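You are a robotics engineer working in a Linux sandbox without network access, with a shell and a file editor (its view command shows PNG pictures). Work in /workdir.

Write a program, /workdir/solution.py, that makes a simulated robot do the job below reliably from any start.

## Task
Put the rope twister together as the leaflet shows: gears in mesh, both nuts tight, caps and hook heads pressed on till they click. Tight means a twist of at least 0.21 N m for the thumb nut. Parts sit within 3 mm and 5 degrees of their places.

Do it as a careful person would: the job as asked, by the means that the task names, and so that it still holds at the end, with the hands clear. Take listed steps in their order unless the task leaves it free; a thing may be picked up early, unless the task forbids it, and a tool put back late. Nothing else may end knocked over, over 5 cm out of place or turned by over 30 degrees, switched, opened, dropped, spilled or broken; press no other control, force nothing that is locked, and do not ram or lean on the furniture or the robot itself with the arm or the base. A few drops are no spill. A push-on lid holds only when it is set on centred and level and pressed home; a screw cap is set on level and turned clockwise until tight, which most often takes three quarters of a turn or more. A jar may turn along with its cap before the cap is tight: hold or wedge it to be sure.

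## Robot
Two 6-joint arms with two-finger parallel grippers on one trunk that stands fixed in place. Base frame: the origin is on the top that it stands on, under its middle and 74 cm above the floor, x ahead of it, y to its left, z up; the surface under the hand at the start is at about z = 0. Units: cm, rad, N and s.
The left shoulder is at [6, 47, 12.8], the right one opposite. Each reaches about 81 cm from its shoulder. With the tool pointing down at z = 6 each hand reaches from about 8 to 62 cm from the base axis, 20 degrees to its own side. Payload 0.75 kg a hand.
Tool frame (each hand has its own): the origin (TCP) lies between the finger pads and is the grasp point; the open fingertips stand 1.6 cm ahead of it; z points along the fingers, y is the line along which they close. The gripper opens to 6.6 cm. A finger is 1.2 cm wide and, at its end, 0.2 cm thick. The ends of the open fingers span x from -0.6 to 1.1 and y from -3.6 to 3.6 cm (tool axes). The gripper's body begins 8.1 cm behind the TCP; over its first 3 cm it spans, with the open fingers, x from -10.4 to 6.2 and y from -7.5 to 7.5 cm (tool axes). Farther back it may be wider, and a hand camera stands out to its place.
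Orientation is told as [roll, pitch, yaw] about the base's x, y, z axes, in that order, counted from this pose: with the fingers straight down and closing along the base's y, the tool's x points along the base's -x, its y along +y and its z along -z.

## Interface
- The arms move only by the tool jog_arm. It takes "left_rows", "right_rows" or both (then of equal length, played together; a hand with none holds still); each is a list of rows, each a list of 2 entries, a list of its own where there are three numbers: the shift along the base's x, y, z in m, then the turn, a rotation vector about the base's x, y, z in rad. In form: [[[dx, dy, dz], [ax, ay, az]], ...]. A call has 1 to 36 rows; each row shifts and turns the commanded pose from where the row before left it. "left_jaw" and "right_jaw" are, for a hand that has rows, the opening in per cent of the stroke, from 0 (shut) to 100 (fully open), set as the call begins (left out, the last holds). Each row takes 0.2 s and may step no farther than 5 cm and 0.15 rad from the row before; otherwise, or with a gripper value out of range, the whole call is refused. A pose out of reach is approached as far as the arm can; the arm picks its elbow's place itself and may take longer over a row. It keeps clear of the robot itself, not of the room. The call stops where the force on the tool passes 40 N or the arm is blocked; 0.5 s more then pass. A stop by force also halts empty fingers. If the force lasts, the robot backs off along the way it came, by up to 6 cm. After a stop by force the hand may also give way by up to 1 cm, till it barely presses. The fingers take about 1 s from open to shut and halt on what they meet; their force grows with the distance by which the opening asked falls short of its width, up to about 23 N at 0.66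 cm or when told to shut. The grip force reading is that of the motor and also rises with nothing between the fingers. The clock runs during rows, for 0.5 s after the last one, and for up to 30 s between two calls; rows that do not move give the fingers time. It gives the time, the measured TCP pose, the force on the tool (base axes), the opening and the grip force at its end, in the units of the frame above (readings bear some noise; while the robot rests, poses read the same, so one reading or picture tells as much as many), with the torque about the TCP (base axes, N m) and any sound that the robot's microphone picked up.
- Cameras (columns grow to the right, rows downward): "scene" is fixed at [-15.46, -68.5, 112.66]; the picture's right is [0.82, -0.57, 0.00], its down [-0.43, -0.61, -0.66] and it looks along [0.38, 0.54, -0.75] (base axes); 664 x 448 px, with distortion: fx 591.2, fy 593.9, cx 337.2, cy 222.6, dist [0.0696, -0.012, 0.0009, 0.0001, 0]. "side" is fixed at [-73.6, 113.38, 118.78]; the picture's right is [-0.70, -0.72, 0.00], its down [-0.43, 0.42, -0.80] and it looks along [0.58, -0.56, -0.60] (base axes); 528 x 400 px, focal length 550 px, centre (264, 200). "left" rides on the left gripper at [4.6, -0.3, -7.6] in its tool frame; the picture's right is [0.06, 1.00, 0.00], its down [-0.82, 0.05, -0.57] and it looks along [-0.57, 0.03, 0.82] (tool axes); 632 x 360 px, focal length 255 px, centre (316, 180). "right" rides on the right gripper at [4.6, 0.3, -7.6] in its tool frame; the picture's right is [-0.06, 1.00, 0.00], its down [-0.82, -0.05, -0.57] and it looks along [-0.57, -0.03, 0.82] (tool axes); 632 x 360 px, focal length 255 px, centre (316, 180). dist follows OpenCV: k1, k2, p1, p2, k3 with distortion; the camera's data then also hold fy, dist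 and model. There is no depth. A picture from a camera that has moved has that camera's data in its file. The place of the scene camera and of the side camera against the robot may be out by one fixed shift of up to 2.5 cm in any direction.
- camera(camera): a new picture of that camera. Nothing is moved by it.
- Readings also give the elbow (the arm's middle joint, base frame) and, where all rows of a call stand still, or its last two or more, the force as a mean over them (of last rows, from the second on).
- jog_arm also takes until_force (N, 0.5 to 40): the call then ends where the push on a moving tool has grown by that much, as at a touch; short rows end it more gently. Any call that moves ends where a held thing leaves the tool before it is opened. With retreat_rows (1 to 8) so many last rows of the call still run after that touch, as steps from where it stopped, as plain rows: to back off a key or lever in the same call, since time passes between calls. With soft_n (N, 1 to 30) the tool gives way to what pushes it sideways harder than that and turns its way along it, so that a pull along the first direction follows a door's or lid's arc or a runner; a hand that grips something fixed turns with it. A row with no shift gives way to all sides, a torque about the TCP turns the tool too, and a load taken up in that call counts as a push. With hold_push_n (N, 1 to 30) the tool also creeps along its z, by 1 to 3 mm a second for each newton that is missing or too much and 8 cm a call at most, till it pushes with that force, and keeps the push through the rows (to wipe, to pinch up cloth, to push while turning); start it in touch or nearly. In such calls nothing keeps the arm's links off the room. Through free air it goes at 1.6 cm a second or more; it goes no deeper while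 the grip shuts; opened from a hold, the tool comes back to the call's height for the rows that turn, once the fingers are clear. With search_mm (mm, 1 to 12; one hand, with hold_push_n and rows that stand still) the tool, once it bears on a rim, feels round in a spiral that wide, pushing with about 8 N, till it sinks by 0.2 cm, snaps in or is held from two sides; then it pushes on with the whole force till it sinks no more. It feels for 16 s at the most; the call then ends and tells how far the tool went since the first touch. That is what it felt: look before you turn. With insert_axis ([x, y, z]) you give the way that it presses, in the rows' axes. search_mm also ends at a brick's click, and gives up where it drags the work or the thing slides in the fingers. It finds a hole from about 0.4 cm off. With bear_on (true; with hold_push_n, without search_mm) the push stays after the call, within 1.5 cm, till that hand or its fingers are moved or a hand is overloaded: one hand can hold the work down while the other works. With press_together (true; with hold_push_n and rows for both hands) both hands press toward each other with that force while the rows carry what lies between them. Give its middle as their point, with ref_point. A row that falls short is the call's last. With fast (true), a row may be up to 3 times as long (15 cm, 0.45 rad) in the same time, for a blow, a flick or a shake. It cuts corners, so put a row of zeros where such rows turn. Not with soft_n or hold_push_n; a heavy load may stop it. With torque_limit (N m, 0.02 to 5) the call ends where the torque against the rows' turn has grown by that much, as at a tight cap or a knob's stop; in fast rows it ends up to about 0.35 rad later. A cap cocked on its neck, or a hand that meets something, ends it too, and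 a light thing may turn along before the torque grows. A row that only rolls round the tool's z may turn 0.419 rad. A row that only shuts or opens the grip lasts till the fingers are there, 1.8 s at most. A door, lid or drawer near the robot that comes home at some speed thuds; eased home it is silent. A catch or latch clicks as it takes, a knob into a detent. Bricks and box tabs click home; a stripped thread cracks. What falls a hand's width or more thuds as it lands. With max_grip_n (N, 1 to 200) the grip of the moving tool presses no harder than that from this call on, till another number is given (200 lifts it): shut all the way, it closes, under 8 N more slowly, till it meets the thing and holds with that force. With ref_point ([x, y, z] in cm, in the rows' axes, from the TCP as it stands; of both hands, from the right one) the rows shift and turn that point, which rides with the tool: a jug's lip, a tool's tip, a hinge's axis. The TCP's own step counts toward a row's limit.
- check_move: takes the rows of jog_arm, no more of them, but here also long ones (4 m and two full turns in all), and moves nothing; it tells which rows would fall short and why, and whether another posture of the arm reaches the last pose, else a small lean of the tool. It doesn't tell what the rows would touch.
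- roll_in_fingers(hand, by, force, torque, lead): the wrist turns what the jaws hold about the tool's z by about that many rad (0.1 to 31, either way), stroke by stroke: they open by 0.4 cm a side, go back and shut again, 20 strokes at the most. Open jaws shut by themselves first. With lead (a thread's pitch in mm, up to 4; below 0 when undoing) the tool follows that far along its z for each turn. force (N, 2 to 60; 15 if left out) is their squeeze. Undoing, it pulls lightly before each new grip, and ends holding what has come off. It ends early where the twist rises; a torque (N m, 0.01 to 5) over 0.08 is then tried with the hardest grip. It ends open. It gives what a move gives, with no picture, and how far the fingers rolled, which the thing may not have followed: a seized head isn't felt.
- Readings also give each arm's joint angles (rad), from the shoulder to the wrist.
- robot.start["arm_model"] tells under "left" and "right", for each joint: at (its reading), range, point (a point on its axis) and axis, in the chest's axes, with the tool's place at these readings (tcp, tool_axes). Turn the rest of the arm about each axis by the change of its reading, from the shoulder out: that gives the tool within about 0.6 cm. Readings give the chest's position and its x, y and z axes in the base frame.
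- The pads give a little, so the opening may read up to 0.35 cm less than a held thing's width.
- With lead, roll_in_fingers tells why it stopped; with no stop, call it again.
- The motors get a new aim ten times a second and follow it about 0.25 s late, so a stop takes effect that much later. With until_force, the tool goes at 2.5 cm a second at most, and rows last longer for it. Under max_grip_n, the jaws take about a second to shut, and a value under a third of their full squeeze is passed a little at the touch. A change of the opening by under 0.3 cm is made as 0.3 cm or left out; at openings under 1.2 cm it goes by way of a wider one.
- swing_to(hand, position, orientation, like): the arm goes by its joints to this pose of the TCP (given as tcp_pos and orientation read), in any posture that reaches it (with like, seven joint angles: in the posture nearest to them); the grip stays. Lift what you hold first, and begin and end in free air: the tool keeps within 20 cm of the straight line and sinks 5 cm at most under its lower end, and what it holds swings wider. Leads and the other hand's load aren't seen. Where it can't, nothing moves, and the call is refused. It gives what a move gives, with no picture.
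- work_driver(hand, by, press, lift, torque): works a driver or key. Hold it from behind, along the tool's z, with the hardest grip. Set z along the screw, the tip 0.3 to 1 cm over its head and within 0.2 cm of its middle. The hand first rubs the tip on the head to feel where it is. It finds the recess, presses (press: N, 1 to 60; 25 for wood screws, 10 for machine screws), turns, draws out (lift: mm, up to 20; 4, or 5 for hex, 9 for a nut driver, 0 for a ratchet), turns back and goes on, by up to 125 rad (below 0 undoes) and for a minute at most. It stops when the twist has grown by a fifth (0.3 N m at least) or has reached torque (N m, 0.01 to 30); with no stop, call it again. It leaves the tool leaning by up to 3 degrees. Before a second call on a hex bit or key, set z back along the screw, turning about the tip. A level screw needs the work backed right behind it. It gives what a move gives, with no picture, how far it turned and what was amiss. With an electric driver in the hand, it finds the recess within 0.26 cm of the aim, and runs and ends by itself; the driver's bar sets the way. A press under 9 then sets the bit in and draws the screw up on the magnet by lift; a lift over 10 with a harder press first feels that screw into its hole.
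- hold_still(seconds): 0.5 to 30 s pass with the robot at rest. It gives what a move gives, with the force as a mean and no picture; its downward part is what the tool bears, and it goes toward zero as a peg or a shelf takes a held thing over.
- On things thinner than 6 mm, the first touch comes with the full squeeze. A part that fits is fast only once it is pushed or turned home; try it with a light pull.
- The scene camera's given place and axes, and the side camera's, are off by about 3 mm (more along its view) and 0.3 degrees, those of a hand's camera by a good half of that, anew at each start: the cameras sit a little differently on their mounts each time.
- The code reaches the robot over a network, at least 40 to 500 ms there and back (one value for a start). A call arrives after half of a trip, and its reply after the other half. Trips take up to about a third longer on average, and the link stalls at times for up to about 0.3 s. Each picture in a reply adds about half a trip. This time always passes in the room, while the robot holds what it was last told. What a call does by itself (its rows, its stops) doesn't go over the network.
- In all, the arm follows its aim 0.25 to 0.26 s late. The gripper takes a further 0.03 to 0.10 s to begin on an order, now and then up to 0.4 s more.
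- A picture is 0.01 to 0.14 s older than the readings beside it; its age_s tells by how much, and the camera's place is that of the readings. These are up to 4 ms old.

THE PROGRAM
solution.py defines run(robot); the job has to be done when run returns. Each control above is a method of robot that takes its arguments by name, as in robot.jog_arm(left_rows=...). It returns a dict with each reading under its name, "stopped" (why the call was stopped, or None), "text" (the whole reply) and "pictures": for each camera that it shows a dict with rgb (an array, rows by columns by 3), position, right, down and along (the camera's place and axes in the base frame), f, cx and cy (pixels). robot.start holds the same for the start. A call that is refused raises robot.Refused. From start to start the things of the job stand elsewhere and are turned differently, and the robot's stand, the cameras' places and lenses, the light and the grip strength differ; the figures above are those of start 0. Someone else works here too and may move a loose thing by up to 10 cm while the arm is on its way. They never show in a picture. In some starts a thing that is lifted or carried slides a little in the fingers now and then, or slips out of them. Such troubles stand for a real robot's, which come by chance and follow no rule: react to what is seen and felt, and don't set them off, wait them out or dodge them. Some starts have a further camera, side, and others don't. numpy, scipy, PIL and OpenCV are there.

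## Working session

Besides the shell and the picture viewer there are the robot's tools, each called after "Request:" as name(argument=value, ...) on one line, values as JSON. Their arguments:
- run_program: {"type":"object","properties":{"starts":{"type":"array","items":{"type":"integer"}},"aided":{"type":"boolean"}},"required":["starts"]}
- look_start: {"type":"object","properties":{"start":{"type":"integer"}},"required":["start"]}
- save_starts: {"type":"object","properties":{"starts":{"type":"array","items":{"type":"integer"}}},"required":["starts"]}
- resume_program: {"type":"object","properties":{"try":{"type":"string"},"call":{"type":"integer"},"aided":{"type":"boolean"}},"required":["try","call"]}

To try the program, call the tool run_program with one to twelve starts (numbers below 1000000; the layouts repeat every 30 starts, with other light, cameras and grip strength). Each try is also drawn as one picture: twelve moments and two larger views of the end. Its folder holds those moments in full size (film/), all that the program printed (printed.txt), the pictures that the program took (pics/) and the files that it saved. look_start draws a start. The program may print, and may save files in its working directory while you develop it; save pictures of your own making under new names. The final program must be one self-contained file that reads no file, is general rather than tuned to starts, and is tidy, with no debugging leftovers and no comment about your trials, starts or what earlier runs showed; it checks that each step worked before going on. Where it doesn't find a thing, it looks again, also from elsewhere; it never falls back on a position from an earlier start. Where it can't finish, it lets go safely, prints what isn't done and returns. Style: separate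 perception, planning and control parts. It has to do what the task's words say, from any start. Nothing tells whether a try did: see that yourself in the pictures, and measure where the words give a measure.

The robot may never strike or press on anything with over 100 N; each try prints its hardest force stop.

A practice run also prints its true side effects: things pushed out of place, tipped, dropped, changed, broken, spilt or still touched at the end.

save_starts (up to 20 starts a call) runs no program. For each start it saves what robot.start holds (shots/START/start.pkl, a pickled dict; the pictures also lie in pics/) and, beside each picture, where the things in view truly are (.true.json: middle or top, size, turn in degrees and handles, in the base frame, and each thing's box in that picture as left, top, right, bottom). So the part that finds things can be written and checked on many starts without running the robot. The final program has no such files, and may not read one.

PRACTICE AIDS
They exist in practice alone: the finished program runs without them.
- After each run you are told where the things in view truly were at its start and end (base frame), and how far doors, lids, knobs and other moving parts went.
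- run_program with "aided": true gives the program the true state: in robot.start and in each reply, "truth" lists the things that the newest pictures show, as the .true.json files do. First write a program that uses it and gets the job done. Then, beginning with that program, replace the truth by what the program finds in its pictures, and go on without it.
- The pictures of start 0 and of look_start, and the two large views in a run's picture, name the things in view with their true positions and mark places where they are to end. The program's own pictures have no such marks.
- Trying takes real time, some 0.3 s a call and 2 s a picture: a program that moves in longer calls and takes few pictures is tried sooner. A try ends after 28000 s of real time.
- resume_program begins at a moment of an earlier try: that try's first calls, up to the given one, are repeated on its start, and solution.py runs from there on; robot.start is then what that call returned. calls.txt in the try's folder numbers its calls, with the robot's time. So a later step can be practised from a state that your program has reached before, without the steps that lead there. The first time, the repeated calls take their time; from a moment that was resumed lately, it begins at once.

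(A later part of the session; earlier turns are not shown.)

```bash
cd /workdir; cat src/e_bench.py src/f_parts.py src/g_watch.py src/g_xstray.py
```

```text
# ======================================================================================
# Perception: the base and the parts
# ======================================================================================

class Bench:
    """What is known of the table: the base, the loose parts and those that are fitted."""

    def __init__(self):
        self.base = self.leaflet = None
        self.loose, self.fitted = [], []
        self.ground, self.bare = np.zeros(TableMap.SIZE), np.zeros(TableMap.SIZE, bool)

    def fitted_one(self, kind):
        return next(thing for thing in self.fitted if thing.kind is kind)

    def missing(self):
        """How many parts of each kind are neither fitted nor known to lie on the table."""
        known = [thing.kind for thing in self.loose + self.fitted]
        return {kind: kind.count - known.count(kind) for kind in KINDS}

    def take_stock(self, pictures, feet):
        """Finds the loose parts and the obstacles anew."""
        table, self.loose = TableMap(pictures, self.base), []
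        if self.leaflet is None:
            self.leaflet = table.find_leaflet()
        self.loose = find_parts(pictures, table, self, self.missing())
        self.map_ground(table, feet)

    def map_ground(self, table, feet):
        """Notes the heights of all that is no part: the robot, the leaflet and whatever else lies about."""
        def within(centre, radius):
            return np.linalg.norm(TableMap.XY - centre, axis=-1) < radius
        parts = np.any([within(thing.xy, thing.kind.shape.radius + 1.8) for thing in self.loose] + [
            TableMap.inside(self.base, BASE_OUTLINE[0] - 1.8, BASE_OUTLINE[2] + 1.8)], axis=0)
        clutter = cv2.morphologyEx(((table.odd > 0.7) & ~parts).astype(np.uint8), cv2.MORPH_OPEN, np.ones((5, 5)))
        layers = [2.5 * clutter] + [height * within(np.mean(feet, axis=0) - TRUNK_SETBACK, radius)
                                    for radius, height in TRUNK]
        layers += [height * within(foot, radius) for foot in feet for radius, height in ARM_FOOT]
        if self.leaflet is not None:
            depth = (TableMap.XY - self.leaflet[:2, 3]) @ self.leaflet[:2, 0]
            under = TableMap.inside(self.leaflet, (0, -LEAFLET_WIDTH / 2), (LEAFLET_DEPTH, LEAFLET_WIDTH / 2))
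            layers.append(under * np.minimum(2 * np.ceil(LEAFLET_SLOPE * depth / 2), LEAFLET_HEIGHT))
        self.ground = np.max(layers, axis=0)
        self.bare = (table.seen > 0.3) & (self.ground == 0)

    def is_free(self, xy):
        """Whether a spot lies on this job's stretch of the table and not under the leaflet."""
        if self.leaflet is None or abs(xy[1] - self.base[1, 3]) > WORK_SPAN:
            return abs(xy[1] - self.base[1, 3]) <= WORK_SPAN
        depth, aside, _ = apply(inverse(self.leaflet), [*xy, 0])
        return depth < 0 or abs(aside) > LEAFLET_WIDTH / 2

    def blockers(self, picture, apart=None, base=True):
        to_camera = inverse(picture.pose)
        found = [(thing.kind.shape, to_camera @ thing.pose) for thing in self.fitted if thing is not apart]
        return found + [(BASE, to_camera @ self.base)] * base

    def find_base(self, calibration, picture):
        """Searches a picture from straight above for the base."""
        middle = picture.on_level([picture.lens[1:3] - (0, 50)], BASE_TOP)[0]
        trials = [inverse(picture.pose) @ upright(*middle, yaw) @ upright(-2, 0)
                  for yaw in np.radians(np.arange(0, 360, 5))]
        fits = []
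        for _, rough in sweep(picture, BASE, trials, 120, 4)[:6]:
            trials = [rough @ upright(0, 0, z, yaw) for z in (-1.5, 0, 1.5) for yaw in (-0.04, 0, 0.04)]
            fits.append(fit_base(picture, sweep(picture, BASE, trials, 8, 2)[0][1], 1.5, ()))
        fit, to_camera = max(fits, key=lambda found: found[0].support)
        if fit.support < 0.6:
            return False
        seen = picture.pose @ to_camera
        self.base = upright(*seen[:2, 3], BASE_TOP, yaw_of(seen))
        calibration.add_sighting(picture, fit.matches[0], self.base, to_camera)
        return True

    def sight_base(self, calibration, picture, held=()):
        """Corrects a picture's pose, and the calibration, by the base if the picture shows it."""
        to_camera = inverse(picture.pose) @ self.base
        blockers = self.blockers(picture, base=False) + list(held)
        if calibration.count < 4:
            trials = [to_camera @ upright(0, 0, z, yaw) for z in (-1, 0, 1) for yaw in np.linspace(-0.12, 0.12, 9)]
            found, doubt = sweep(picture, BASE, trials, 40 + 30 * (calibration.count == 0), 2, blockers), 1.0
        else:
            found, doubt = sweep(picture, BASE, [to_camera], 6, 1, blockers), 0.15
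        if not found:
            return False
        fit, to_camera = fit_base(picture, found[0][1], doubt, blockers)
        if fit.support < 0.55 or fit.amount < 40:
            return False
        calibration.add_sighting(picture, fit.matches[0], self.base, to_camera)
        calibration.locate(picture)
        return True


def fit_base(picture, to_camera, doubt, blockers):
    reaches = (8, 6, 4, 3, 2, 1.5) if doubt > 0.5 else (3, 2, 1.5, 1.5)
    fit = fit_edges([(picture, BASE, lambda x: nudge(x) @ to_camera, blockers)], np.zeros(6),
                    np.repeat([doubt, doubt / 20], 3), reaches)
    return fit, nudge(fit.x) @ to_camera


def yaw_trials(kind):
    if not kind.period:
        return [0.0]
    return np.arange(0, kind.period, 0.2 / kind.shape.radius)


def fit_pose(kind, pictures, guess, spread, reaches, blockers=lambda picture: ()):
    """Refines a part's pose; the spread is that of its shift and turn in its own axes."""
    views = [(p, kind.shape, lambda x, near=inverse(p.pose) @ guess: near @ nudge(x), blockers(p)) for p in pictures]
    fit = fit_edges(views, np.zeros(6), spread, reaches)
    return fit, guess @ nudge(fit.x)


def search_standing(kind, picture, guess, reach, yaws, blockers=lambda picture: ()):
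    """The best fit of a part that stands at the guess's height, up to reach cm from it, or None."""
    scale = picture.lens[0] / norm(picture.pose[:3, 3] - guess[:3, 3])
    trials = [inverse(picture.pose) @ guess @ upright(0, 0, 0, yaw) for yaw in yaws]
    found = sweep(picture, kind.shape, trials, int(reach * scale) + 1, 1 + (reach * scale > 25), blockers(picture))
    fits = []
    for score, to_camera in found[:3]:
        if score < 0.93 * found[0][0]:
            break
        seen = picture.pose @ to_camera
        foot = picture.on_level(picture.pixels([seen[:3, 3]]), guess[2, 3])[0]
        fits.append(fit_pose(kind, [picture], upright(*foot, yaw_of(seen)), (0.5, 0.5, 0.12, 0.004, 0.004, 0.15),
                             (4, 3, 2, 1.5, 1.5), blockers))
    return max(fits, key=lambda found: found[0].support, default=None)


class TableMap:
    """How little each spot of the table looks like bare table, as voted by several pictures."""

    CELL, CORNER, SIZE = 0.25, np.array([-6.0, -36.0]), (312, 384)
    XY = CORNER + CELL * np.moveaxis(np.indices(SIZE), 0, -1)

    def __init__(self, pictures, base):
        self.on_base = self.inside(base, BASE_OUTLINE[0] - 0.3, BASE_OUTLINE[2] + 0.3)
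        votes, self.seen = np.zeros(self.SIZE), np.zeros(self.SIZE)
        for picture in pictures:
            odd, weight = self.vote(picture)
            votes, self.seen = votes + odd * weight, self.seen + weight
        self.odd = (votes / (self.seen + 0.02)).astype(np.float32)

    @classmethod
    def inside(cls, frame, low, high):
        """Which cells lie in a rectangle that is given in a frame."""
        local = (cls.XY - frame[:2, 3]) @ frame[:2, :2]
        return np.all((local > low) & (local < high), axis=-1)

    @classmethod
    def cells(cls, xy):
        index = np.rint(np.clip((xy - cls.CORNER) / cls.CELL, 0, np.array(cls.SIZE) - 1)).astype(int)
        return index[..., 0], index[..., 1]

    def vote(self, picture):
        points = np.c_[self.XY.reshape(-1, 2), np.full(self.on_base.size, 0.6)]
        weight = picture.quality(points).reshape(self.SIZE)
        if np.sum(weight[~self.on_base] > 0.1) < 100:
            return 0.0, 0.0
        pixels = picture.pixels(points).reshape(*self.SIZE, 2)
        colour = np.log(picture.smooth + 15)
        light = colour.mean(axis=2)
        chroma = picture.sample(pixels, colour - light[..., None])
        chroma -= np.median(chroma[(weight > 0.1) & ~self.on_base], axis=0)
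        levels = np.clip((light - 2.7) * 87, 0, 255).astype(np.uint8)
        contrast = cv2.morphologyEx(cv2.absdiff(levels, cv2.medianBlur(levels, 51)), cv2.MORPH_CLOSE, np.ones((5, 5)))
        odd = np.maximum(np.linalg.norm(chroma, axis=2) / 0.1, picture.sample(pixels, contrast) / 10) - 0.45
        return np.clip(odd, 0, 1), weight

    def contrast(self, within, around):
        """By how much the cells under one mask stand out from those under another, at each cell."""
        kernel = (within / within.sum() - around / around.sum()).astype(np.float32)
        return cv2.filter2D(self.odd, -1, kernel, borderType=cv2.BORDER_CONSTANT)

    def spots(self, inner, outer):
        """The middles of whatever looks like a ring or disc with these radii, clearest first."""
        span = int((outer + 2.2) / self.CELL)
        radius = self.CELL * np.hypot(*np.mgrid[-span:span + 1, -span:span + 1])
        around = (radius > outer + 1.0) & (radius < outer + 2.0) | (radius < inner - 0.8)
        score = self.contrast((radius >= inner) & (radius <= outer), around)
        peaks = (score >= cv2.dilate(score, np.ones((span + 1,) * 2, np.uint8))) & (score > 0.3) & ~self.on_base
        return self.XY[peaks][np.argsort(-score[peaks])]

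    def find_leaflet(self):
        """The frame at the middle of the leaflet's foot, with x pointing into it, or None."""
        span = int((LEAFLET_WIDTH / 2 + 4) / self.CELL)
        offsets = self.CELL * np.moveaxis(np.mgrid[-span:span + 1, -span:span + 1], 0, -1)
        found = []
        for yaw in np.linspace(-0.15, 0.15, 11):
            depth, aside = np.moveaxis(offsets @ turn(UP * yaw)[:2, :2], -1, 0)
            beyond = np.maximum(-depth, np.abs(aside) - LEAFLET_WIDTH / 2)
            near = depth < 6
            score = self.contrast(near & (beyond < 0.3) & (beyond > -0.7), near & (beyond > 1.2) & (beyond < 2.5))
            score[self.on_base] = 0
            found.append((score.max(), upright(*self.XY.reshape(-1, 2)[score.argmax()], 0, yaw)))
        score, frame = max(found, key=lambda trial: trial[0])
        return frame if score > 0.45 else None


SIZE_CLASSES = (((3.7, 6.7), (HORSESHOE,)),
                ((0.0, 3.4), (CENTRE_GEAR, CRANK_GEAR)),
                ((0.0, 1.0), (SMALL_GEAR, NUT, HOOK, SPACER, CAP)))


def best_views(pictures, xy, radius, count):
    """The pictures that show most of a disc on the table best."""
    rim = np.c_[xy + polar(radius, np.arange(12) * np.pi / 6), np.ones(12)]
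    qualities = [picture.quality(rim) for picture in pictures]
    merits = [q.mean() * np.mean(q > 0) ** 3 * (np.mean(q > 0) > 0.45) for q in qualities]
    return [pictures[i] for i in np.argsort(merits)[::-1][:count] if merits[i] > 0.02]


def has_tone(kind, picture, placed):
    """Whether the top of a part that stands there has its kind's colour."""
    angles = np.arange(16) * np.pi / 8
    top, table = (np.median(np.log(np.maximum(picture.sample(picture.pixels(apply(
        placed, np.c_[polar(radius, angles), np.full(16, z)]))[None])[0], 0) + 15), axis=0)
        for radius, z in ((0.36 * kind.width, kind.shape.height), (kind.shape.radius + 1.2, 0)))
    change = top - table
    return all(low < value < high for value, (low, high) in zip((change.mean(), change[0] - change[2]), kind.tone))


def recognise(kinds, views, xy, blockers):
    """The score and the thing that explain best what stands near a spot."""
    def scored(kind, picture, guess, reach, yaws):
        found = search_standing(kind, picture, guess, reach, yaws, blockers)
        if found is None:
            return 0.0, guess
        return found[0].support - 0.25 * (not has_tone(kind, picture, found[1])), found[1]

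    first = [(*scored(kind, views[0], upright(*xy), 1.4, yaw_trials(kind)), kind) for kind in kinds]
    results = []
    for score, placed, kind in sorted(first, key=lambda trial: -trial[0])[:2]:
        standing = upright(*placed[:2, 3], 0, yaw_of(placed))
        others = [scored(kind, view, standing, 0.5, [0.0])[0] for view in views[1:] if score > 0.35]
        results.append((np.mean([score, max(others, default=score - 0.05)]), Thing(kind, standing)))
    return max(results, key=lambda result: result[0])


def find_parts(pictures, table, bench, wanted):
    """The parts that the pictures show standing on the table, as many of each kind as are wanted at most."""
    found = []
    for (inner, outer), kinds in SIZE_CLASSES:
        for xy in table.spots(inner, outer):
            sure = [thing.kind for score, thing in found if score > 0.8]
            if all(sure.count(kind) >= wanted[kind] for kind in kinds):
                break
            views = best_views(pictures, xy, outer + 0.6, 3)
            if views and bench.is_free(xy) and not any(thing.covers(xy, 0.6) for _, thing in found):
                score, thing = recognise(kinds, views, xy, bench.blockers)
                if score > 0.66 and not any(other.covers(thing.xy, 0.6) for _, other in found):
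                    found.append((score, thing))
    found.sort(key=lambda result: -result[0])
    return [thing for kind in KINDS for thing in [thing for _, thing in found if thing.kind is kind][:wanted[kind]]]


def turned_like(kind, placed, other):
    """Of the poses in which a part looks the same, the one that is turned most like another."""
    change = yaw_of(inverse(placed) @ other)
    return placed @ upright(0, 0, 0, change - (wrap(change, kind.period) if kind.period else 0))


def find_again(thing, picture, reach, blockers):
    """Updates the pose of a part that stands about where it stood. Returns whether it is there."""
    yaws = yaw_trials(thing.kind) if reach > 1 else [0.0]
    found = search_standing(thing.kind, picture, thing.pose, reach, yaws, blockers)
    if found is None or found[0].support < (0.6 if reach > 1 else 0.5):
        return False
    thing.pose = turned_like(thing.kind, found[1], thing.pose)
    return True


def pinched(thing, tool, picture):
    """The pose of a part that the fingers have just closed on, and so pushed to their middle."""
    kind = thing.kind
    aside = (inverse(tool) @ thing.pose @ np.r_[kind.grip, 1])[1] * tool[:2, 1]
    yaws = yaw_trials(kind) if kind is NUT else [0]
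    guesses = [upright(*-aside) @ thing.pose @ upright(0, 0, 0, yaw) for yaw in yaws]
    fits = [fit_pose(kind, [picture], guess, (0.2, 0.2, 0.03, 0.003, 0.003, 0.06), (6, 4, 3, 2, 1.5, 1.5))
            for guess in guesses]
    return max(fits, key=lambda found: found[0].support)[1]


class Load:
    """A part in the fingers, with its pose in the tool's frame.

    Only changes in how it looks are believed, so that flaws of its model cancel."""

    GIVE = np.array([0.2, 0.03, 0.2, 0.015, 0.06, 0.04])
    CHANCE_EDGES = 8

    def __init__(self, kind, held, picture, mount):
        self.kind, self.pose, self.mount = kind, held, mount
        self.amount, self.look = self.fit(picture, held, (6, 4, 3, 2, 1.5, 1.5))

    @property
    def precarious(self):
        """Whether the part has slid so far that the fingertips hold it by its very end."""
        grip = np.array(self.kind.grip)
        end = max(solid.high for solid in self.kind.shape.solids if solid.distance(grip[:2]) < 0)
        return end - apply(inverse(self.pose), GRIP_CENTRE)[2] < 0.42 * (end - grip[2])

    @staticmethod
    def moved(held, step):
        """A pose after a shift and a turn about the place where the fingers pinch."""
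        pinch = upright(*(GRIP_CENTRE - UP * 0.5))
        return pinch @ nudge(step) @ inverse(pinch) @ held

    def fit(self, picture, held, reaches):
        view = picture, self.kind.shape, lambda x: inverse(self.mount) @ self.moved(held, x), ()
        fit = fit_edges([view], np.zeros(6), self.GIVE, reaches)
        return fit.amount, self.moved(held, fit.x)

    def search(self, picture):
        """Fits from the likeliest of the poses to which the part may have slid, swung and spun."""
        spins, grip = wrap(np.array(yaw_trials(self.kind)), self.kind.period or 1), upright(*self.kind.grip)
        spun = [self.look @ grip @ upright(0, 0, 0, spin) @ inverse(grip) for spin in spins[np.abs(spins) < 0.65]]
        trials = [inverse(self.mount) @ self.moved(held, [0, 0, slide, 0, pivot, 0]) for held in spun
                  for slide in np.arange(-0.4, 1.7, 0.4) for pivot in np.linspace(-0.45, 0.45, 7)]
        return [self.fit(picture, self.mount @ to_camera, (6, 4, 3, 2, 1.5, 1.5))
                for _, to_camera in sweep(picture, self.kind.shape, trials, 14, 2)[:12]]

    def follow(self, picture):
        """Updates the pose from a new picture. Returns whether the part is still to be seen."""
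        amount, look = self.fit(picture, self.look, (4, 3, 2, 1.5, 1.5))
        if amount < 0.72 * self.amount:
            better = [trial for trial in self.search(picture) if trial[0] > 1.15 * amount + self.CHANCE_EDGES]
            amount, look = max(better, default=(amount, look), key=lambda trial: trial[0] * (
                1 - 0.3 * norm(difference(trial[1], self.look) * (0.2, 1, 0.2, 2, 1, 0.5))))
        if amount < 0.68 * self.amount - self.CHANCE_EDGES:
            return False
        self.pose, self.look = look @ inverse(self.look) @ self.pose, look
        return True


def follow_turn(gear, picture, load, bench):
    """Updates the yaw of a fitted gear."""
    def blockers(view):
        return bench.blockers(view, gear) + [(load.kind.shape, inverse(load.mount) @ load.pose)]
    fits = [fit_pose(gear.kind, [picture], gear.pose @ upright(0, 0, 0, share * gear.kind.period),
                     (0.03, 0.03, 0.03, 0.003, 0.003, 0.05), (3, 2, 1.5), blockers) for share in (0, -0.25, 0.25, 0.5)]
    fit, seen = max(fits, key=lambda found: found[0].support)
    if fit.support > 0.6 and fit.amount > 25:
        gear.pose = upright(*gear.pose[:3, 3], yaw_of(seen))


def sees_from_above(arm, kind, placed):
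    """Whether a hand is close above a part's grip, where its camera has the part in view."""
    x, y, z = apply(inverse(arm.tool), apply(placed, [0, 0, kind.grip[2]]))
    return np.hypot(x, y) < 1 + norm(kind.grip[:2]) and 5 < z < 12 and arm.opening > kind.width - 0.6


def find_on_pin(kind, picture, lowest, span, blockers):
    """The pose of a part that sits on a pin, up to span above its lowest place there, or None."""
    trials = [inverse(picture.pose) @ raised(lowest, height) @ upright(0, 0, 0, yaw)
              for height in np.arange(0, span + 0.3, 0.3) for yaw in yaw_trials(kind)]
    fits = []
    for _, to_camera in sweep(picture, kind.shape, trials, 2, 1, blockers(picture))[:4]:
        seen = picture.pose @ to_camera
        guess = upright(*lowest[:2, 3], seen[2, 3], yaw_of(seen))
        fits.append(fit_pose(kind, [picture], guess, (0.02, 0.02, 0.3, 0.01, 0.01, 0.1), (3, 2, 1.5, 1.5), blockers))
    fit, seen = max(fits, key=lambda found: found[0].support, default=(None, None))
    return seen if fit is not None and fit.support > 0.55 else None


def loop_yaw(picture, head):
    """The yaw of the loop on a hook head that stands at a pose."""
    trials = [inverse(picture.pose) @ head @ upright(0, 0, 0, yaw) for yaw in np.arange(16) * np.pi / 16]
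    return yaw_of(picture.pose @ sweep(picture, Wire(), trials, 3)[0][1])


def stands(placed):
    """Whether a part stands upright on the table."""
    return tilt_of(placed) < 0.15 and placed[2, 3] < 0.6


def flipped(shape, placed):
    return placed @ pose(np.diag([1.0, -1.0, -1.0]), 2 * shape.middle)


class StraySearch:
    """Finds a part that has fallen, in any posture, by the edges that the known things do not explain."""

    SAMPLES, CANDIDATES = 70, 10

    def __init__(self, pictures, bench):
        self.pictures, self.bench = pictures, bench
        fresh = [self.unexplained(picture) for picture in pictures]
        self.maps = {slack: [spread_out(maps, slack) for maps in fresh] for slack in (1, 3)}

    def known(self, picture):
        loose = [(thing.kind.shape, inverse(picture.pose) @ thing.pose) for thing in self.bench.loose]
        return self.bench.blockers(picture) + loose

    def unexplained(self, picture):
        maps, known = picture.edge_maps((0, 0), picture.open.shape[::-1]), self.known(picture)
        explained = np.zeros(maps.shape, np.uint8)
        for i, (shape, to_camera) in enumerate(known):
            _, pixels, normals, _, _ = visible_edges(picture, shape, to_camera, known[:i] + known[i + 1:])
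            columns, rows = np.rint(pixels).astype(int).T
            explained[(direction_of(normals) + np.arange(-2, 3)[:, None]) % 8, rows, columns] = 1
        return maps * [cv2.dilate(mask, np.ones((5, 5), np.uint8)) == 0 for mask in explained]

    def slide(self, shape, placed, offsets, slack):
        """The best score of a pose that is moved by each of the offsets, and the moved pose."""
        total, centres = 0.0, apply(placed, shape.middle) + np.vstack([np.zeros(3), offsets])
        for picture, maps in zip(self.pictures, self.maps[slack]):
            to_camera, seen_from = inverse(picture.pose) @ placed, apply(inverse(picture.pose), centres)
            points, tangents, _ = shape.edges(inverse(to_camera)[:3, 3])
            chosen = slice(None, None, len(points) // self.SAMPLES + 1)
            pixels, ahead = (picture.project(apply(to_camera, (points + k * tangents)[chosen])) for k in (0, 0.01))
            middles, scales = picture.project(seen_from), seen_from[0, 2] / np.maximum(seen_from[1:, 2:], 3)
            columns, rows = (np.clip(middles[1:, k, None] + 0.5 + scales * (pixels[:, k] - middles[0, k]), 0, size - 1)
                             .astype(int) for k, size in enumerate(maps.shape[:0:-1]))
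            total += maps[direction_of((ahead - pixels)[:, ::-1] * (1, -1)), rows, columns].mean(axis=1)
        return total.max() / len(self.pictures), upright(*offsets[total.argmax()]) @ placed

    def rough(self, shape, spots, heights):
        """The likeliest poses near the spots, with the shape's lowest point at one of the heights."""
        offsets, found = grid(*[np.linspace(-2.75, 2.75, 12)] * 2, heights - heights.mean()), []
        for i, tilt in enumerate(np.arccos(np.linspace(1, -1, int(150 + 40 * shape.radius)))):
            rotation = turn([*polar(tilt, 2.4 * i), 0])
            foot = np.r_[rotation[:2] @ shape.middle, np.min(shape.corners @ rotation[2])]
            found += [self.slide(shape, pose(rotation, (*spot, heights.mean()) - foot), offsets, 3) for spot in spots]
        likeliest = []
        for _, placed in sorted(found, key=lambda trial: -trial[0]):
            if len(likeliest) < self.CANDIDATES and all(
                    norm(apply(placed - other, shape.middle)) > 1 or abs(placed[:3, 2] @ other[:3, 2]) < 0.9
                    for other in likeliest):
                likeliest.append(placed)
        return likeliest

    def refine(self, kind, placed):
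        """The best fit near a rough pose: its weight of evidence, how sure it is, and the pose."""
        for reach, slack, reaches in ((0.6, 3, (6, 5, 4)), (0.5, 1, (5, 4, 3, 2)), (0.25, 1, (3, 2, 1.5, 1.5))):
            offsets = grid(*[np.linspace(-reach, reach, 5)] * 3)
            trials = [self.slide(kind.shape, placed @ upright(0, 0, 0, yaw), offsets, slack) for yaw in yaw_trials(kind)]
            fit, placed = fit_pose(kind, self.pictures, max(trials, key=lambda trial: trial[0])[1],
                                   np.repeat([0.4, 0.2], 3), reaches, self.known)
        sureness = fit.support * self.slide(kind.shape, placed, np.zeros((1, 3)), 1)[0]
        return sureness * np.sqrt(fit.amount), sureness, placed

    def find(self, kind, spots, heights):
        """The part of a kind that lies near one of the spots, or None."""
        figure, shape = kind.figure, kind.figure.shape
        best = max((self.refine(figure, placed) for placed in self.rough(shape, spots, heights)), key=lambda r: r[0])
        _, sureness, placed = max(best, self.refine(figure, flipped(shape, best[2])), key=lambda r: r[0])
        self.debug = best, self.refine(figure, flipped(shape, best[2]))
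        if kind in (SPACER, HORSESHOE) and placed[2, 2] < 0:
            placed = flipped(shape, placed)
        return Thing(kind, placed) if sureness > 0.2 else None
```

```bash
cd /workdir; cat src/c_edges.py; sed -n 1,208p src/d_arm_model.py
```

```text
# ======================================================================================
# Perception: pictures and edge fitting
# ======================================================================================

NOMINAL_MOUNT = {"left": nudge([4.66, -0.275, -7.593, -0.4901, -0.4619, 1.4597]),
                 "right": nudge([4.645, 0.28, -7.62, -0.4687, -0.4981, 1.5744])}
FINGER_EDGES = np.array([[[0.60, -0.007, 1.625], [-0.05, -0.007, 1.625]],
                         [[-0.24, 0.012, 1.445], [-2.18, 0.555, -3.887]],
                         [[0.824, 0.243, 1.543], [1.424, 1.543, -1.436]]])
FINGER_HULLS = (np.array([[1.0, 0, 1.63], [-0.17, 0, 1.63], [-2.9, 0.76, -5.9], [-2.9, 9, -5.9], [1.85, 2.45, -3.5]]),
                np.array([[2.93, 0.6, -4.69], [2.93, 9, -4.69], [-2.9, 9, -5.9], [-2.9, 0.76, -5.9]]))
PIXEL_NOISE = 0.45


def on_fingers(points, opening):
    """Points of one shut finger, placed on both fingers at an opening."""
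    return [(points + [0, opening / 2, 0]) * [1, side, 1] for side in (-1, 1)]


class Picture:
    """A hand camera's picture with its lens and the readings that go with it."""

    def __init__(self, data, opening):
        self.rgb, self.opening = data["rgb"], opening
        self.given_lens = self.lens = np.array([data["f"], data["cx"] - 0.5, data["cy"] - 0.5, 0.0])
        axes = Rotation.from_matrix(np.array([data["right"], data["down"], data["along"]]).T).as_matrix()
        self.given_pose = self.pose = pose(axes, data["position"])
        self.open = np.ones(self.rgb.shape[:2], bool)

    @property
    @lru_cache(maxsize=4)
    def smooth(self):
        return cv2.GaussianBlur(self.rgb.astype(np.float32), (0, 0), 0.6)

    def project(self, points, lens=None):
        """The pixels of points given in the camera's frame."""
        focal, cx, cy, bend = self.lens if lens is None else lens
        flat = points[:, :2] / np.maximum(points[:, 2:], 0.3)
        spread = np.minimum(np.sum(flat * flat, axis=1, keepdims=True), 3)
        return focal * flat * (1 + bend * spread) + (cx, cy)

    def pixels(self, points):
        return self.project(apply(inverse(self.pose), points))

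    def on_level(self, pixels, height):
        """Where the rays through the pixels meet a level plane."""
        flat = (np.asarray(pixels, float) - self.lens[1:3]) / self.lens[0]
        flat = flat / (1 + self.lens[3] * np.sum(flat * flat, axis=1, keepdims=True))
        rays = np.c_[flat, np.ones(len(flat))] @ self.pose[:3, :3].T
        return self.pose[:3, 3] + rays * (height - self.pose[2, 3]) / np.minimum(rays[:, 2:], -1e-3)

    def cover_fingers(self, mount):
        mask = np.zeros(self.open.shape, np.uint8)
        for hull in FINGER_HULLS:
            for points in on_fingers(hull, self.opening):
                cv2.fillPoly(mask, [np.rint(self.project(apply(inverse(mount), points))).astype(np.int32)], 1)
        self.open = cv2.dilate(mask, cv2.getStructuringElement(cv2.MORPH_ELLIPSE, (7, 7))) == 0

    def shows(self, pixels, border=3):
        rows, columns = self.open.shape
        inside = np.all((pixels >= border) & (pixels <= (columns - 1 - border, rows - 1 - border)), axis=1)
        index = np.rint(np.clip(pixels, 0, (columns - 1, rows - 1))).astype(int)
        return inside & self.open[index[:, 1], index[:, 0]]

    def quality(self, points):
        """How well the picture shows each point: 1 from near and steeply above, 0 if not at all."""
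        seen_from, ray = apply(inverse(self.pose), points), self.pose[:3, 3] - points
        distance = np.linalg.norm(ray, axis=1)
        shown = self.shows(self.project(seen_from)) & (seen_from[:, 2] > 3)
        return shown * np.clip((ray[:, 2] / distance - 0.5) / 0.3, 0, 1) * np.minimum(25 / distance, 1) ** 3

    def sample(self, pixels, image=None):
        grid = pixels.astype(np.float32)
        return cv2.remap(self.smooth if image is None else image, grid[..., 0], grid[..., 1],
                         cv2.INTER_CUBIC, borderMode=cv2.BORDER_REPLICATE)

    def edge_maps(self, corner, size):
        """For each of eight directions, how much each pixel of a window looks like an edge across it."""
        def window(image):
            shift = np.array([[1, 0, -corner[0]], [0, 1, -corner[1]]], float)
            return cv2.warpAffine(image, shift, [int(n) for n in size], flags=cv2.INTER_NEAREST)
        shown = cv2.erode(window(self.open.astype(np.uint8)), np.ones((3, 3), np.uint8))
        dx, dy = (cv2.Sobel(window(self.smooth), cv2.CV_32F, *order, scale=1 / 8) for order in ((1, 0), (0, 1)))
        xx, xy, yy = (np.einsum("ijk,ijk->ij", a, b) for a, b in ((dx, dx), (dx, dy), (dy, dy)))
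        slopes = [np.sqrt(np.maximum(c * c * xx + 2 * c * s * xy + s * s * yy, 0))
                  for c, s in polar(1.0, np.arange(8) * np.pi / 8).tolist()]
        maps = [np.maximum(slopes[k] - slopes[k - 4] - 1.5, 0) for k in range(8)]
        return np.stack([m / (m + 8) * shown for m in maps])

    def find_edges(self, pixels, normals, reach):
        """The offset and the strength of the most likely colour edge along each normal."""
        steps = np.arange(-reach - 1, reach + 1.01, 0.5)
        line = pixels[:, None] + steps[:, None] * normals[:, None]
        along = np.c_[-normals[:, 1], normals[:, 0]][:, None]
        profile = sum(self.sample(line + k * along) for k in (-0.8, 0, 0.8)) / 3
        slope = np.linalg.norm(profile[:, 2:] - profile[:, :-2], axis=2)
        before, here, after = slope[:, :-2], slope[:, 1:-1], slope[:, 2:]
        merit = np.where((here >= before) & (here > after), here * np.exp(-0.75 * (steps[2:-2] / reach) ** 2), 0)
        best = np.arange(len(pixels)), merit.argmax(axis=1)
        bend = np.minimum(before[best] - 2 * here[best] + after[best], -1e-6)
        offset = steps[2:-2][best[1]] + 0.5 * np.clip(0.5 * (before[best] - after[best]) / bend, -0.5, 0.5)
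        return offset, np.where(merit[best] > 0, here[best], 0)


@dataclass
class Matches:
    """Model edge points and the picture's edges that were found near them."""
    points: np.ndarray
    pixels: np.ndarray
    normals: np.ndarray
    weights: np.ndarray
    feature: np.ndarray
    expected: np.ndarray

    def misfit(self, picture, to_camera, lens=None):
        return np.sum((picture.project(apply(to_camera, self.points), lens) - self.pixels) * self.normals, axis=1)


def visible_edges(picture, shape, to_camera, blockers=()):
    """Points, pixels, normals, feature numbers and scale (pixels per cm) of a shape's edges in view.

    Blockers are pairs of a shape and its pose in the camera's frame."""
    points, tangents, feature = shape.edges(inverse(to_camera)[:3, 3])
    seen_from = apply(to_camera, points)
    pixels = picture.project(seen_from)
    keep = picture.shows(pixels) & (seen_from[:, 2] > 2)
    for other, placed in blockers:
        local = inverse(placed)
        keep[keep] = ~other.hides(apply(local, seen_from[keep]), local[:3, 3], 0.09)
    points, pixels = points[keep], pixels[keep]
    run = (picture.project(apply(to_camera, points + 0.01 * tangents[keep])) - pixels) / 0.01
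    return points, pixels, unit(np.c_[run[:, 1], -run[:, 0]]), feature[keep], np.linalg.norm(run, axis=1)


def match(picture, shape, to_camera, reach, blockers=()):
    points, pixels, normals, feature, scale = visible_edges(picture, shape, to_camera, blockers)
    expected = np.minimum(scale / 14, 1)
    if not len(points):
        return Matches(points, pixels, normals, expected, feature, expected)
    offset, strength = picture.find_edges(pixels, normals, reach)
    weights = expected * np.clip((strength - 3) / 9, 0, 1)
    return Matches(points, pixels + offset[:, None] * normals, normals, weights, feature, expected)


def direction_of(normals):
    return np.rint(np.arctan2(normals[:, 1], normals[:, 0]) / (np.pi / 8)).astype(int) % 8


def spread_out(maps, slack):
    return np.array([cv2.blur(cv2.dilate(m, np.ones((2 * slack + 1,) * 2, np.uint8)), (3, 3)) for m in maps])


def sweep(picture, shape, poses, reach, slack=1, blockers=()):
    """Slides each trial pose (in the camera's frame) over the picture by up to reach pixels.

    Returns the scores and the slid poses, best first. Slack is the misfit in pixels that goes unpunished."""
    views = [(to_camera, *visible_edges(picture, shape, to_camera, blockers)) for to_camera in poses]
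    views = [view for view in views if len(view[1]) >= 8]
    if not views:
        return []
    cells = np.rint(np.vstack([view[2] for view in views])).astype(int)
    corner = cells.min(axis=0) - reach - slack - 2
    maps = spread_out(picture.edge_maps(corner, cells.max(axis=0) + reach + slack + 3 - corner), slack)
    shifts = grid(*[np.arange(-(reach // slack), reach // slack + 1) * slack] * 2)
    trials = []
    for to_camera, points, pixels, normals, _, scale in views:
        weights = np.minimum(scale / 14, 1)
        cell = np.rint(pixels).astype(int) - corner
        index = np.ravel_multi_index((direction_of(normals), cell[:, 1], cell[:, 0]), maps.shape)
        scores = maps.ravel()[index + (shifts @ (1, maps.shape[2]))[:, None]] @ weights / (weights.sum() + 5)
        middle = apply(to_camera, points).mean(axis=0)
        aim = middle / middle[2] + np.r_[shifts[scores.argmax()] / picture.lens[0], 0]
        trials.append((float(scores.max()), pose(turn(np.cross(unit(middle), unit(aim))), np.zeros(3)) @ to_camera))
    return sorted(trials, key=lambda trial: -trial[0])


@dataclass
class Fit:
    """The outcome of an edge fit; support is the share of the expected edges that were found."""
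    x: np.ndarray
    information: np.ndarray
    support: float
    amount: float
    matches: list


def fit_edges(views, start, spread, reaches, centre=None):
    """Finds the parameters that lay shapes over their pictures.

    A view is (picture, shape, placing, blockers); placing maps the parameters to the shape's
    pose in the camera's frame. The parameters are drawn to the centre (zero) within their spread."""
    x = np.array(start, float)
    centre = np.zeros(len(x)) if centre is None else centre
    prior = np.diag(np.asarray(spread, float) ** -2)
    for reach in reaches:
        found = [match(picture, shape, placing(x), reach, blockers) for picture, shape, placing, blockers in views]
        weights = np.concatenate([m.weights for m in found])

        def misfit(values):
            return np.concatenate([m.misfit(view[0], view[2](values)) for m, view in zip(found, views)])
        errors, slopes = jacobian(misfit, x)
        step, scale = np.zeros(len(x)), max(reach / 4, PIXEL_NOISE)
        for widening in (3, 1.5, 1, 1, 1):
            trust = weights / (1 + ((errors + slopes @ step) / (scale * widening)) ** 2) / scale ** 2
            information = slopes.T @ (slopes * trust[:, None])
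            step = -np.linalg.solve(information + prior, slopes.T @ (trust * errors) + prior @ (x - centre))
        x = x + step
    amount = float(np.sum(weights * (np.abs(errors + slopes @ step) < 1)))
    return Fit(x, information, amount / max(sum(m.expected.sum() for m in found), 1e-6), amount, found)


class Fingers:
    """The straight edges of both fingers at an opening, as a shape for the edge fit."""

    def __init__(self, opening):
        share = [np.linspace(0, 1, count)[:, None] for count in (8, 36, 24)]
        points = np.vstack([a + s * (b - a) for (a, b), s in zip(FINGER_EDGES, share)])
        tangents = np.vstack([np.tile(unit(b - a), (len(s), 1)) for (a, b), s in zip(FINGER_EDGES, share)])
        self.points = np.vstack(on_fingers(points, opening))
        self.tangents = np.vstack(on_fingers(tangents, 0))

    def edges(self, eye):
        return self.points, self.tangents, np.zeros(len(self.points), int)


# ======================================================================================
# Perception: where the hands truly are
# ======================================================================================

class Chain:
    """An arm's nominal kinematics, in the terms of its motor readings."""

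    UPRIGHT, FOLDED = 1.375, 3.337

    def __init__(self, start, hand):
        model = start["arm_model"][hand]
        self.used = [i for i, axis in enumerate(model["axis"]) if any(axis)]
        chest = pose(np.array(start["chest axes"]).T, start["chest position"])
        self.zero = np.array(model["at"])[self.used]
        self.limits = np.array(model["range"])[self.used]
        self.points = apply(chest, np.array(model["point"])[self.used])
        self.axes = unit(np.array(model["axis"])[self.used] @ chest[:3, :3].T)
        self.end = chest @ pose(Rotation.from_matrix(np.array(model["tool_axes"]).T).as_matrix(), model["tcp"])
        self.shoulder = self.points[1]
        self.upper_arm, self.forearm = norm(self.points[2] - self.points[1]), norm(self.points[4] - self.points[2])
        self.hand_length = norm(self.end[:3, 3] - self.points[4])

    def links(self, joints):
        """The tool's pose, and a point on each joint's axis with its direction."""
        rotation, shift = np.eye(3), np.zeros(3)
        points, axes = np.empty((6, 3)), np.empty((6, 3))
        for i, angle in enumerate(joints - self.zero):
            points[i], axes[i] = rotation @ self.points[i] + shift, rotation @ self.axes[i]
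            rotation = rotation @ turn(self.axes[i] * angle)
            shift = points[i] - rotation @ self.points[i]
        return pose(rotation, shift) @ self.end, points, axes

    def tool(self, joints):
        return self.links(joints)[0]

    def motion(self, joints):
        """The tool's shift and turn per unit turn of each joint."""
        tool, points, axes = self.links(joints)
        return np.vstack([np.cross(axes, tool[:3, 3] - points).T, axes.T])

    def solve(self, goal, joints, forward=None):
        """The joints near the given ones that put the tool at the goal, or None."""
        joints = np.array(joints, float)
        for _ in range(40):
            error = difference(goal, (forward or self.tool)(joints))
            if np.abs(error * (1, 1, 1, 20, 20, 20)).max() < 1e-3:
                return joints
            step = np.linalg.lstsq(self.motion(joints), error, rcond=1e-4)[0]
            joints += step * min(1, 0.4 / np.abs(step).max())
        return None

    def allowed(self, joints, margin):
        inside = (joints > self.limits[:, 0] + margin) & (joints < self.limits[:, 1] - margin)
        return joints if inside.all() else None

    def wrist(self, goal):
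        return goal[:3, 3] - self.hand_length * goal[:3, 2] - self.shoulder

    def stretch(self, goal):
        """The share of its full length to which the arm has to stretch for a goal."""
        return norm(self.wrist(goal)) / (self.upper_arm + self.forearm)

    def posture(self, goal):
        """The joints that put the tool at the goal with the elbow up, or None."""
        wrist = self.wrist(goal)
        if self.stretch(goal) > 0.992:
            return None
        spans = self.upper_arm, self.forearm, norm(wrist)
        elbow = np.arccos(np.clip((spans[0] ** 2 + spans[1] ** 2 - spans[2] ** 2) / (2 * spans[0] * spans[1]), -1, 1))
        rise = np.arctan2(wrist[2], norm(wrist[:2])) + np.arcsin(spans[1] * np.sin(elbow) / spans[2])
        heading = np.sign(self.axes[0, 2]) * np.arctan2(wrist[1], wrist[0])
        joints = np.array([heading, self.UPRIGHT - rise, self.FOLDED - elbow, 0, 0, 0])
        straight, _, axes = self.links(joints)
        bend = np.cross(axes[4], straight[:3, 2])
        along, down, aside = np.array([straight[:3, 2], bend, np.cross(axes[3], bend)]) @ goal[:3, 2]
        joints[3:5] = np.arctan2(aside, down), np.arctan2(np.hypot(aside, down), along)
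        unrolled, _, axes = self.links(joints)
        joints[5] = turn_vector(goal[:3, :3] @ unrolled[:3, :3].T) @ axes[5]
        return joints

    def read(self, reply, hand):
        """The joints that agree best with the read joints and the read tool pose."""
        joints = np.array(reply[hand + "_joint angles"])[self.used]
        told = pose(Rotation.from_euler("xyz", reply[hand + "_orientation"]).as_matrix() @ FINGERS_DOWN,
                    reply[hand + "_tcp_pos"])
        trust = np.repeat([100, 2000], 3)
        rows = np.vstack([self.motion(joints) * trust[:, None], 1600 * np.eye(6)])
        errors = np.r_[difference(told, self.tool(joints)) * trust, np.zeros(6)]
        return joints + np.linalg.lstsq(rows, errors, rcond=None)[0]

    def loads(self, joints):
        """The weight's torque on each joint, roughly, and that of a weight on the camera's side."""
        tool, points, axes = self.links(joints)
        centres = np.vstack([points[0], (points[1:5] + points[2:6]) / 2, tool[:3, 3] - 13 * tool[:3, 2]])
        masses = np.array([0, 0.8, 0.9, 0.5, 0.3, 0.6])
        borne = np.cumsum(masses[::-1])[::-1]
        levers = np.cumsum((masses[:, None] * centres)[::-1], axis=0)[::-1] - borne[:, None] * points
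        return (0.1 * (axes[:, 1] * levers[:, 0] - axes[:, 0] * levers[:, 1]),
                axes[:, 1] * tool[0, 0] - axes[:, 0] * tool[1, 0])


class Calibration:
    """Maps an arm's motor readings to the true pose of its tool and its camera."""

    OFFSETS, SAG, SIDE_SAG, GAIN, STAND, MOUNT = (slice(6 * i, 6 * i + 6) for i in range(6))
    LENS = slice(36, 40)
    SPREAD = np.r_[0.002, 0.015, 0.02, 0.06, 0.02, 0.03, np.full(6, 0.003), np.full(6, 0.002), np.full(6, 0.005),
                   3, 3, 0.15, 0.004, 0.004, 0.1, 0.03, 0.03, 0.05, 0.002, 0.002, 0.002, 1.5, 0.7, 0.7, 0.003]
    SCATTER = np.r_[0.015, 0.015, 0.015, 0.001, 0.001, 0.001]
    BATCH = 7

    def __init__(self, chain, hand):
        self.chain, self.hand, self.foot = chain, hand, upright(*chain.shoulder[:2])
        self.expected = np.zeros(len(self.SPREAD))
        self.x = self.expected.copy()
        self.information = np.diag(self.SPREAD ** -2)
        self.sightings, self.count = [], 0

    def mount(self, x=None):
        return NOMINAL_MOUNT[self.hand] @ nudge((self.x if x is None else x)[self.MOUNT])

    def tool(self, joints, x=None, loads=None):
        x = self.x if x is None else x
        weight, side = self.chain.loads(joints) if loads is None else loads
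        bent = (joints + x[self.OFFSETS] + x[self.SAG] * weight + x[self.SIDE_SAG] * side
                + x[self.GAIN] * (joints - self.chain.zero))
        return self.stand(x) @ self.chain.tool(bent)

    def stand(self, x=None):
        """The move from where the arm is meant to stand to where it does."""
        return self.foot @ nudge((self.x if x is None else x)[self.STAND]) @ inverse(self.foot)

    def footing(self):
        return (self.stand() @ self.foot)[:2, 3]

    def anchor(self):
        """Moves the frame so that this arm's foot stands where it is meant to. Returns that move."""
        stand = nudge(self.x[self.STAND])
        back = inverse(upright(*stand[:2, 3], 0, yaw_of(stand)))
        change = difference(back @ stand, np.eye(4)) - self.x[self.STAND]
        self.x[self.STAND] += change
        self.expected[self.STAND] += change
        move = self.foot @ back @ inverse(self.foot)
        self.sightings = [(joints, loads, move @ seen, *rest) for joints, loads, seen, *rest in self.sightings]
        return move

    def stretch(self, goal):
        return self.chain.stretch(inverse(self.stand()) @ goal)

    def rough_solve(self, goal):
        """About the joints that put the true tool at the goal, or None if they are near their limits."""
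        joints = self.chain.posture(inverse(self.stand()) @ goal)
        return None if joints is None else self.chain.allowed(joints - self.x[self.OFFSETS], 0.2)

    def solve(self, goal):
        """The joints, with the elbow up and within their limits, that put the true tool at the goal, or None."""
        joints = self.chain.posture(inverse(self.stand()) @ goal)
        joints = None if joints is None else self.chain.solve(goal, joints, self.tool)
        return None if joints is None else self.chain.allowed(joints, 0.04)

    def locate(self, picture):
        """Gives a picture the pose, lens and finger mask that this calibration predicts."""
        picture.pose = self.tool(picture.joints) @ self.mount()
        picture.lens = picture.given_lens + self.x[self.LENS]
        picture.cover_fingers(self.mount())

    def learn_mount(self, pictures):
        """Finds the camera's seat on the hand from the fingers' edges."""
        views = [(p, Fingers(p.opening), lambda x: inverse(NOMINAL_MOUNT[self.hand] @ nudge(x)), ()) for p in pictures]
        for picture in pictures:
            picture.open = np.ones_like(picture.open)
        fit = fit_edges(views, np.zeros(6), (0.17, 0.17, 0.25, 0.003, 0.003, 0.003), (16, 12, 8, 4, 2, 1.5))
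        self.expected[self.MOUNT] = self.x[self.MOUNT] = fit.x
        return fit.support > 0.6

    def add_sighting(self, picture, matches, base, to_camera):
        """Learns from what a picture of the base says about the camera's pose and lens."""
        errors, slopes = jacobian(
            lambda v: matches.misfit(picture, nudge(v) @ to_camera, picture.lens + v[6:]), np.zeros(10))
        root = np.sqrt(matches.weights / (1 + (errors / PIXEL_NOISE) ** 2)) / (3 * PIXEL_NOISE)
        square = np.linalg.qr(np.c_[slopes, errors] * root[:, None], mode="r")[:10]
        blur = square[:, :6] * self.SCATTER
        square = np.linalg.solve(np.linalg.cholesky(np.eye(10) + blur @ blur.T), square)
        self.sightings.append((picture.joints, self.chain.loads(picture.joints), base @ inverse(to_camera),
                               picture.lens - picture.given_lens, square))
        self.count += 1
        for _ in range(2):
            information = self.refit()
        if self.count >= self.BATCH:
            self.expected, self.information, self.sightings = self.x.copy(), information, []

    def refit(self):
        """One step of the fit to the open sightings; the older ones are summed up in the expectation."""
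        def misfit(x):
            mount, rows = self.mount(x), []
            for joints, loads, seen, lens, square in self.sightings:
                change = inverse(self.tool(joints, x, loads) @ mount) @ seen
                rows.append(square @ np.r_[change[:3, 3], cv2.Rodrigues(change[:3, :3])[0].ravel(),
                                           x[self.LENS] - lens, 1])
            return np.concatenate(rows)
        errors, slopes = jacobian(misfit, self.x, 1e-4)
        trust = np.repeat(1 / (1 + np.sum(errors.reshape(-1, 10) ** 2, axis=1) / 60), 10)
        information = slopes.T @ (slopes * trust[:, None]) + self.information
        self.x = self.x - np.linalg.solve(
            information, slopes.T @ (trust * errors) + self.information @ (self.x - self.expected))
        return information
```

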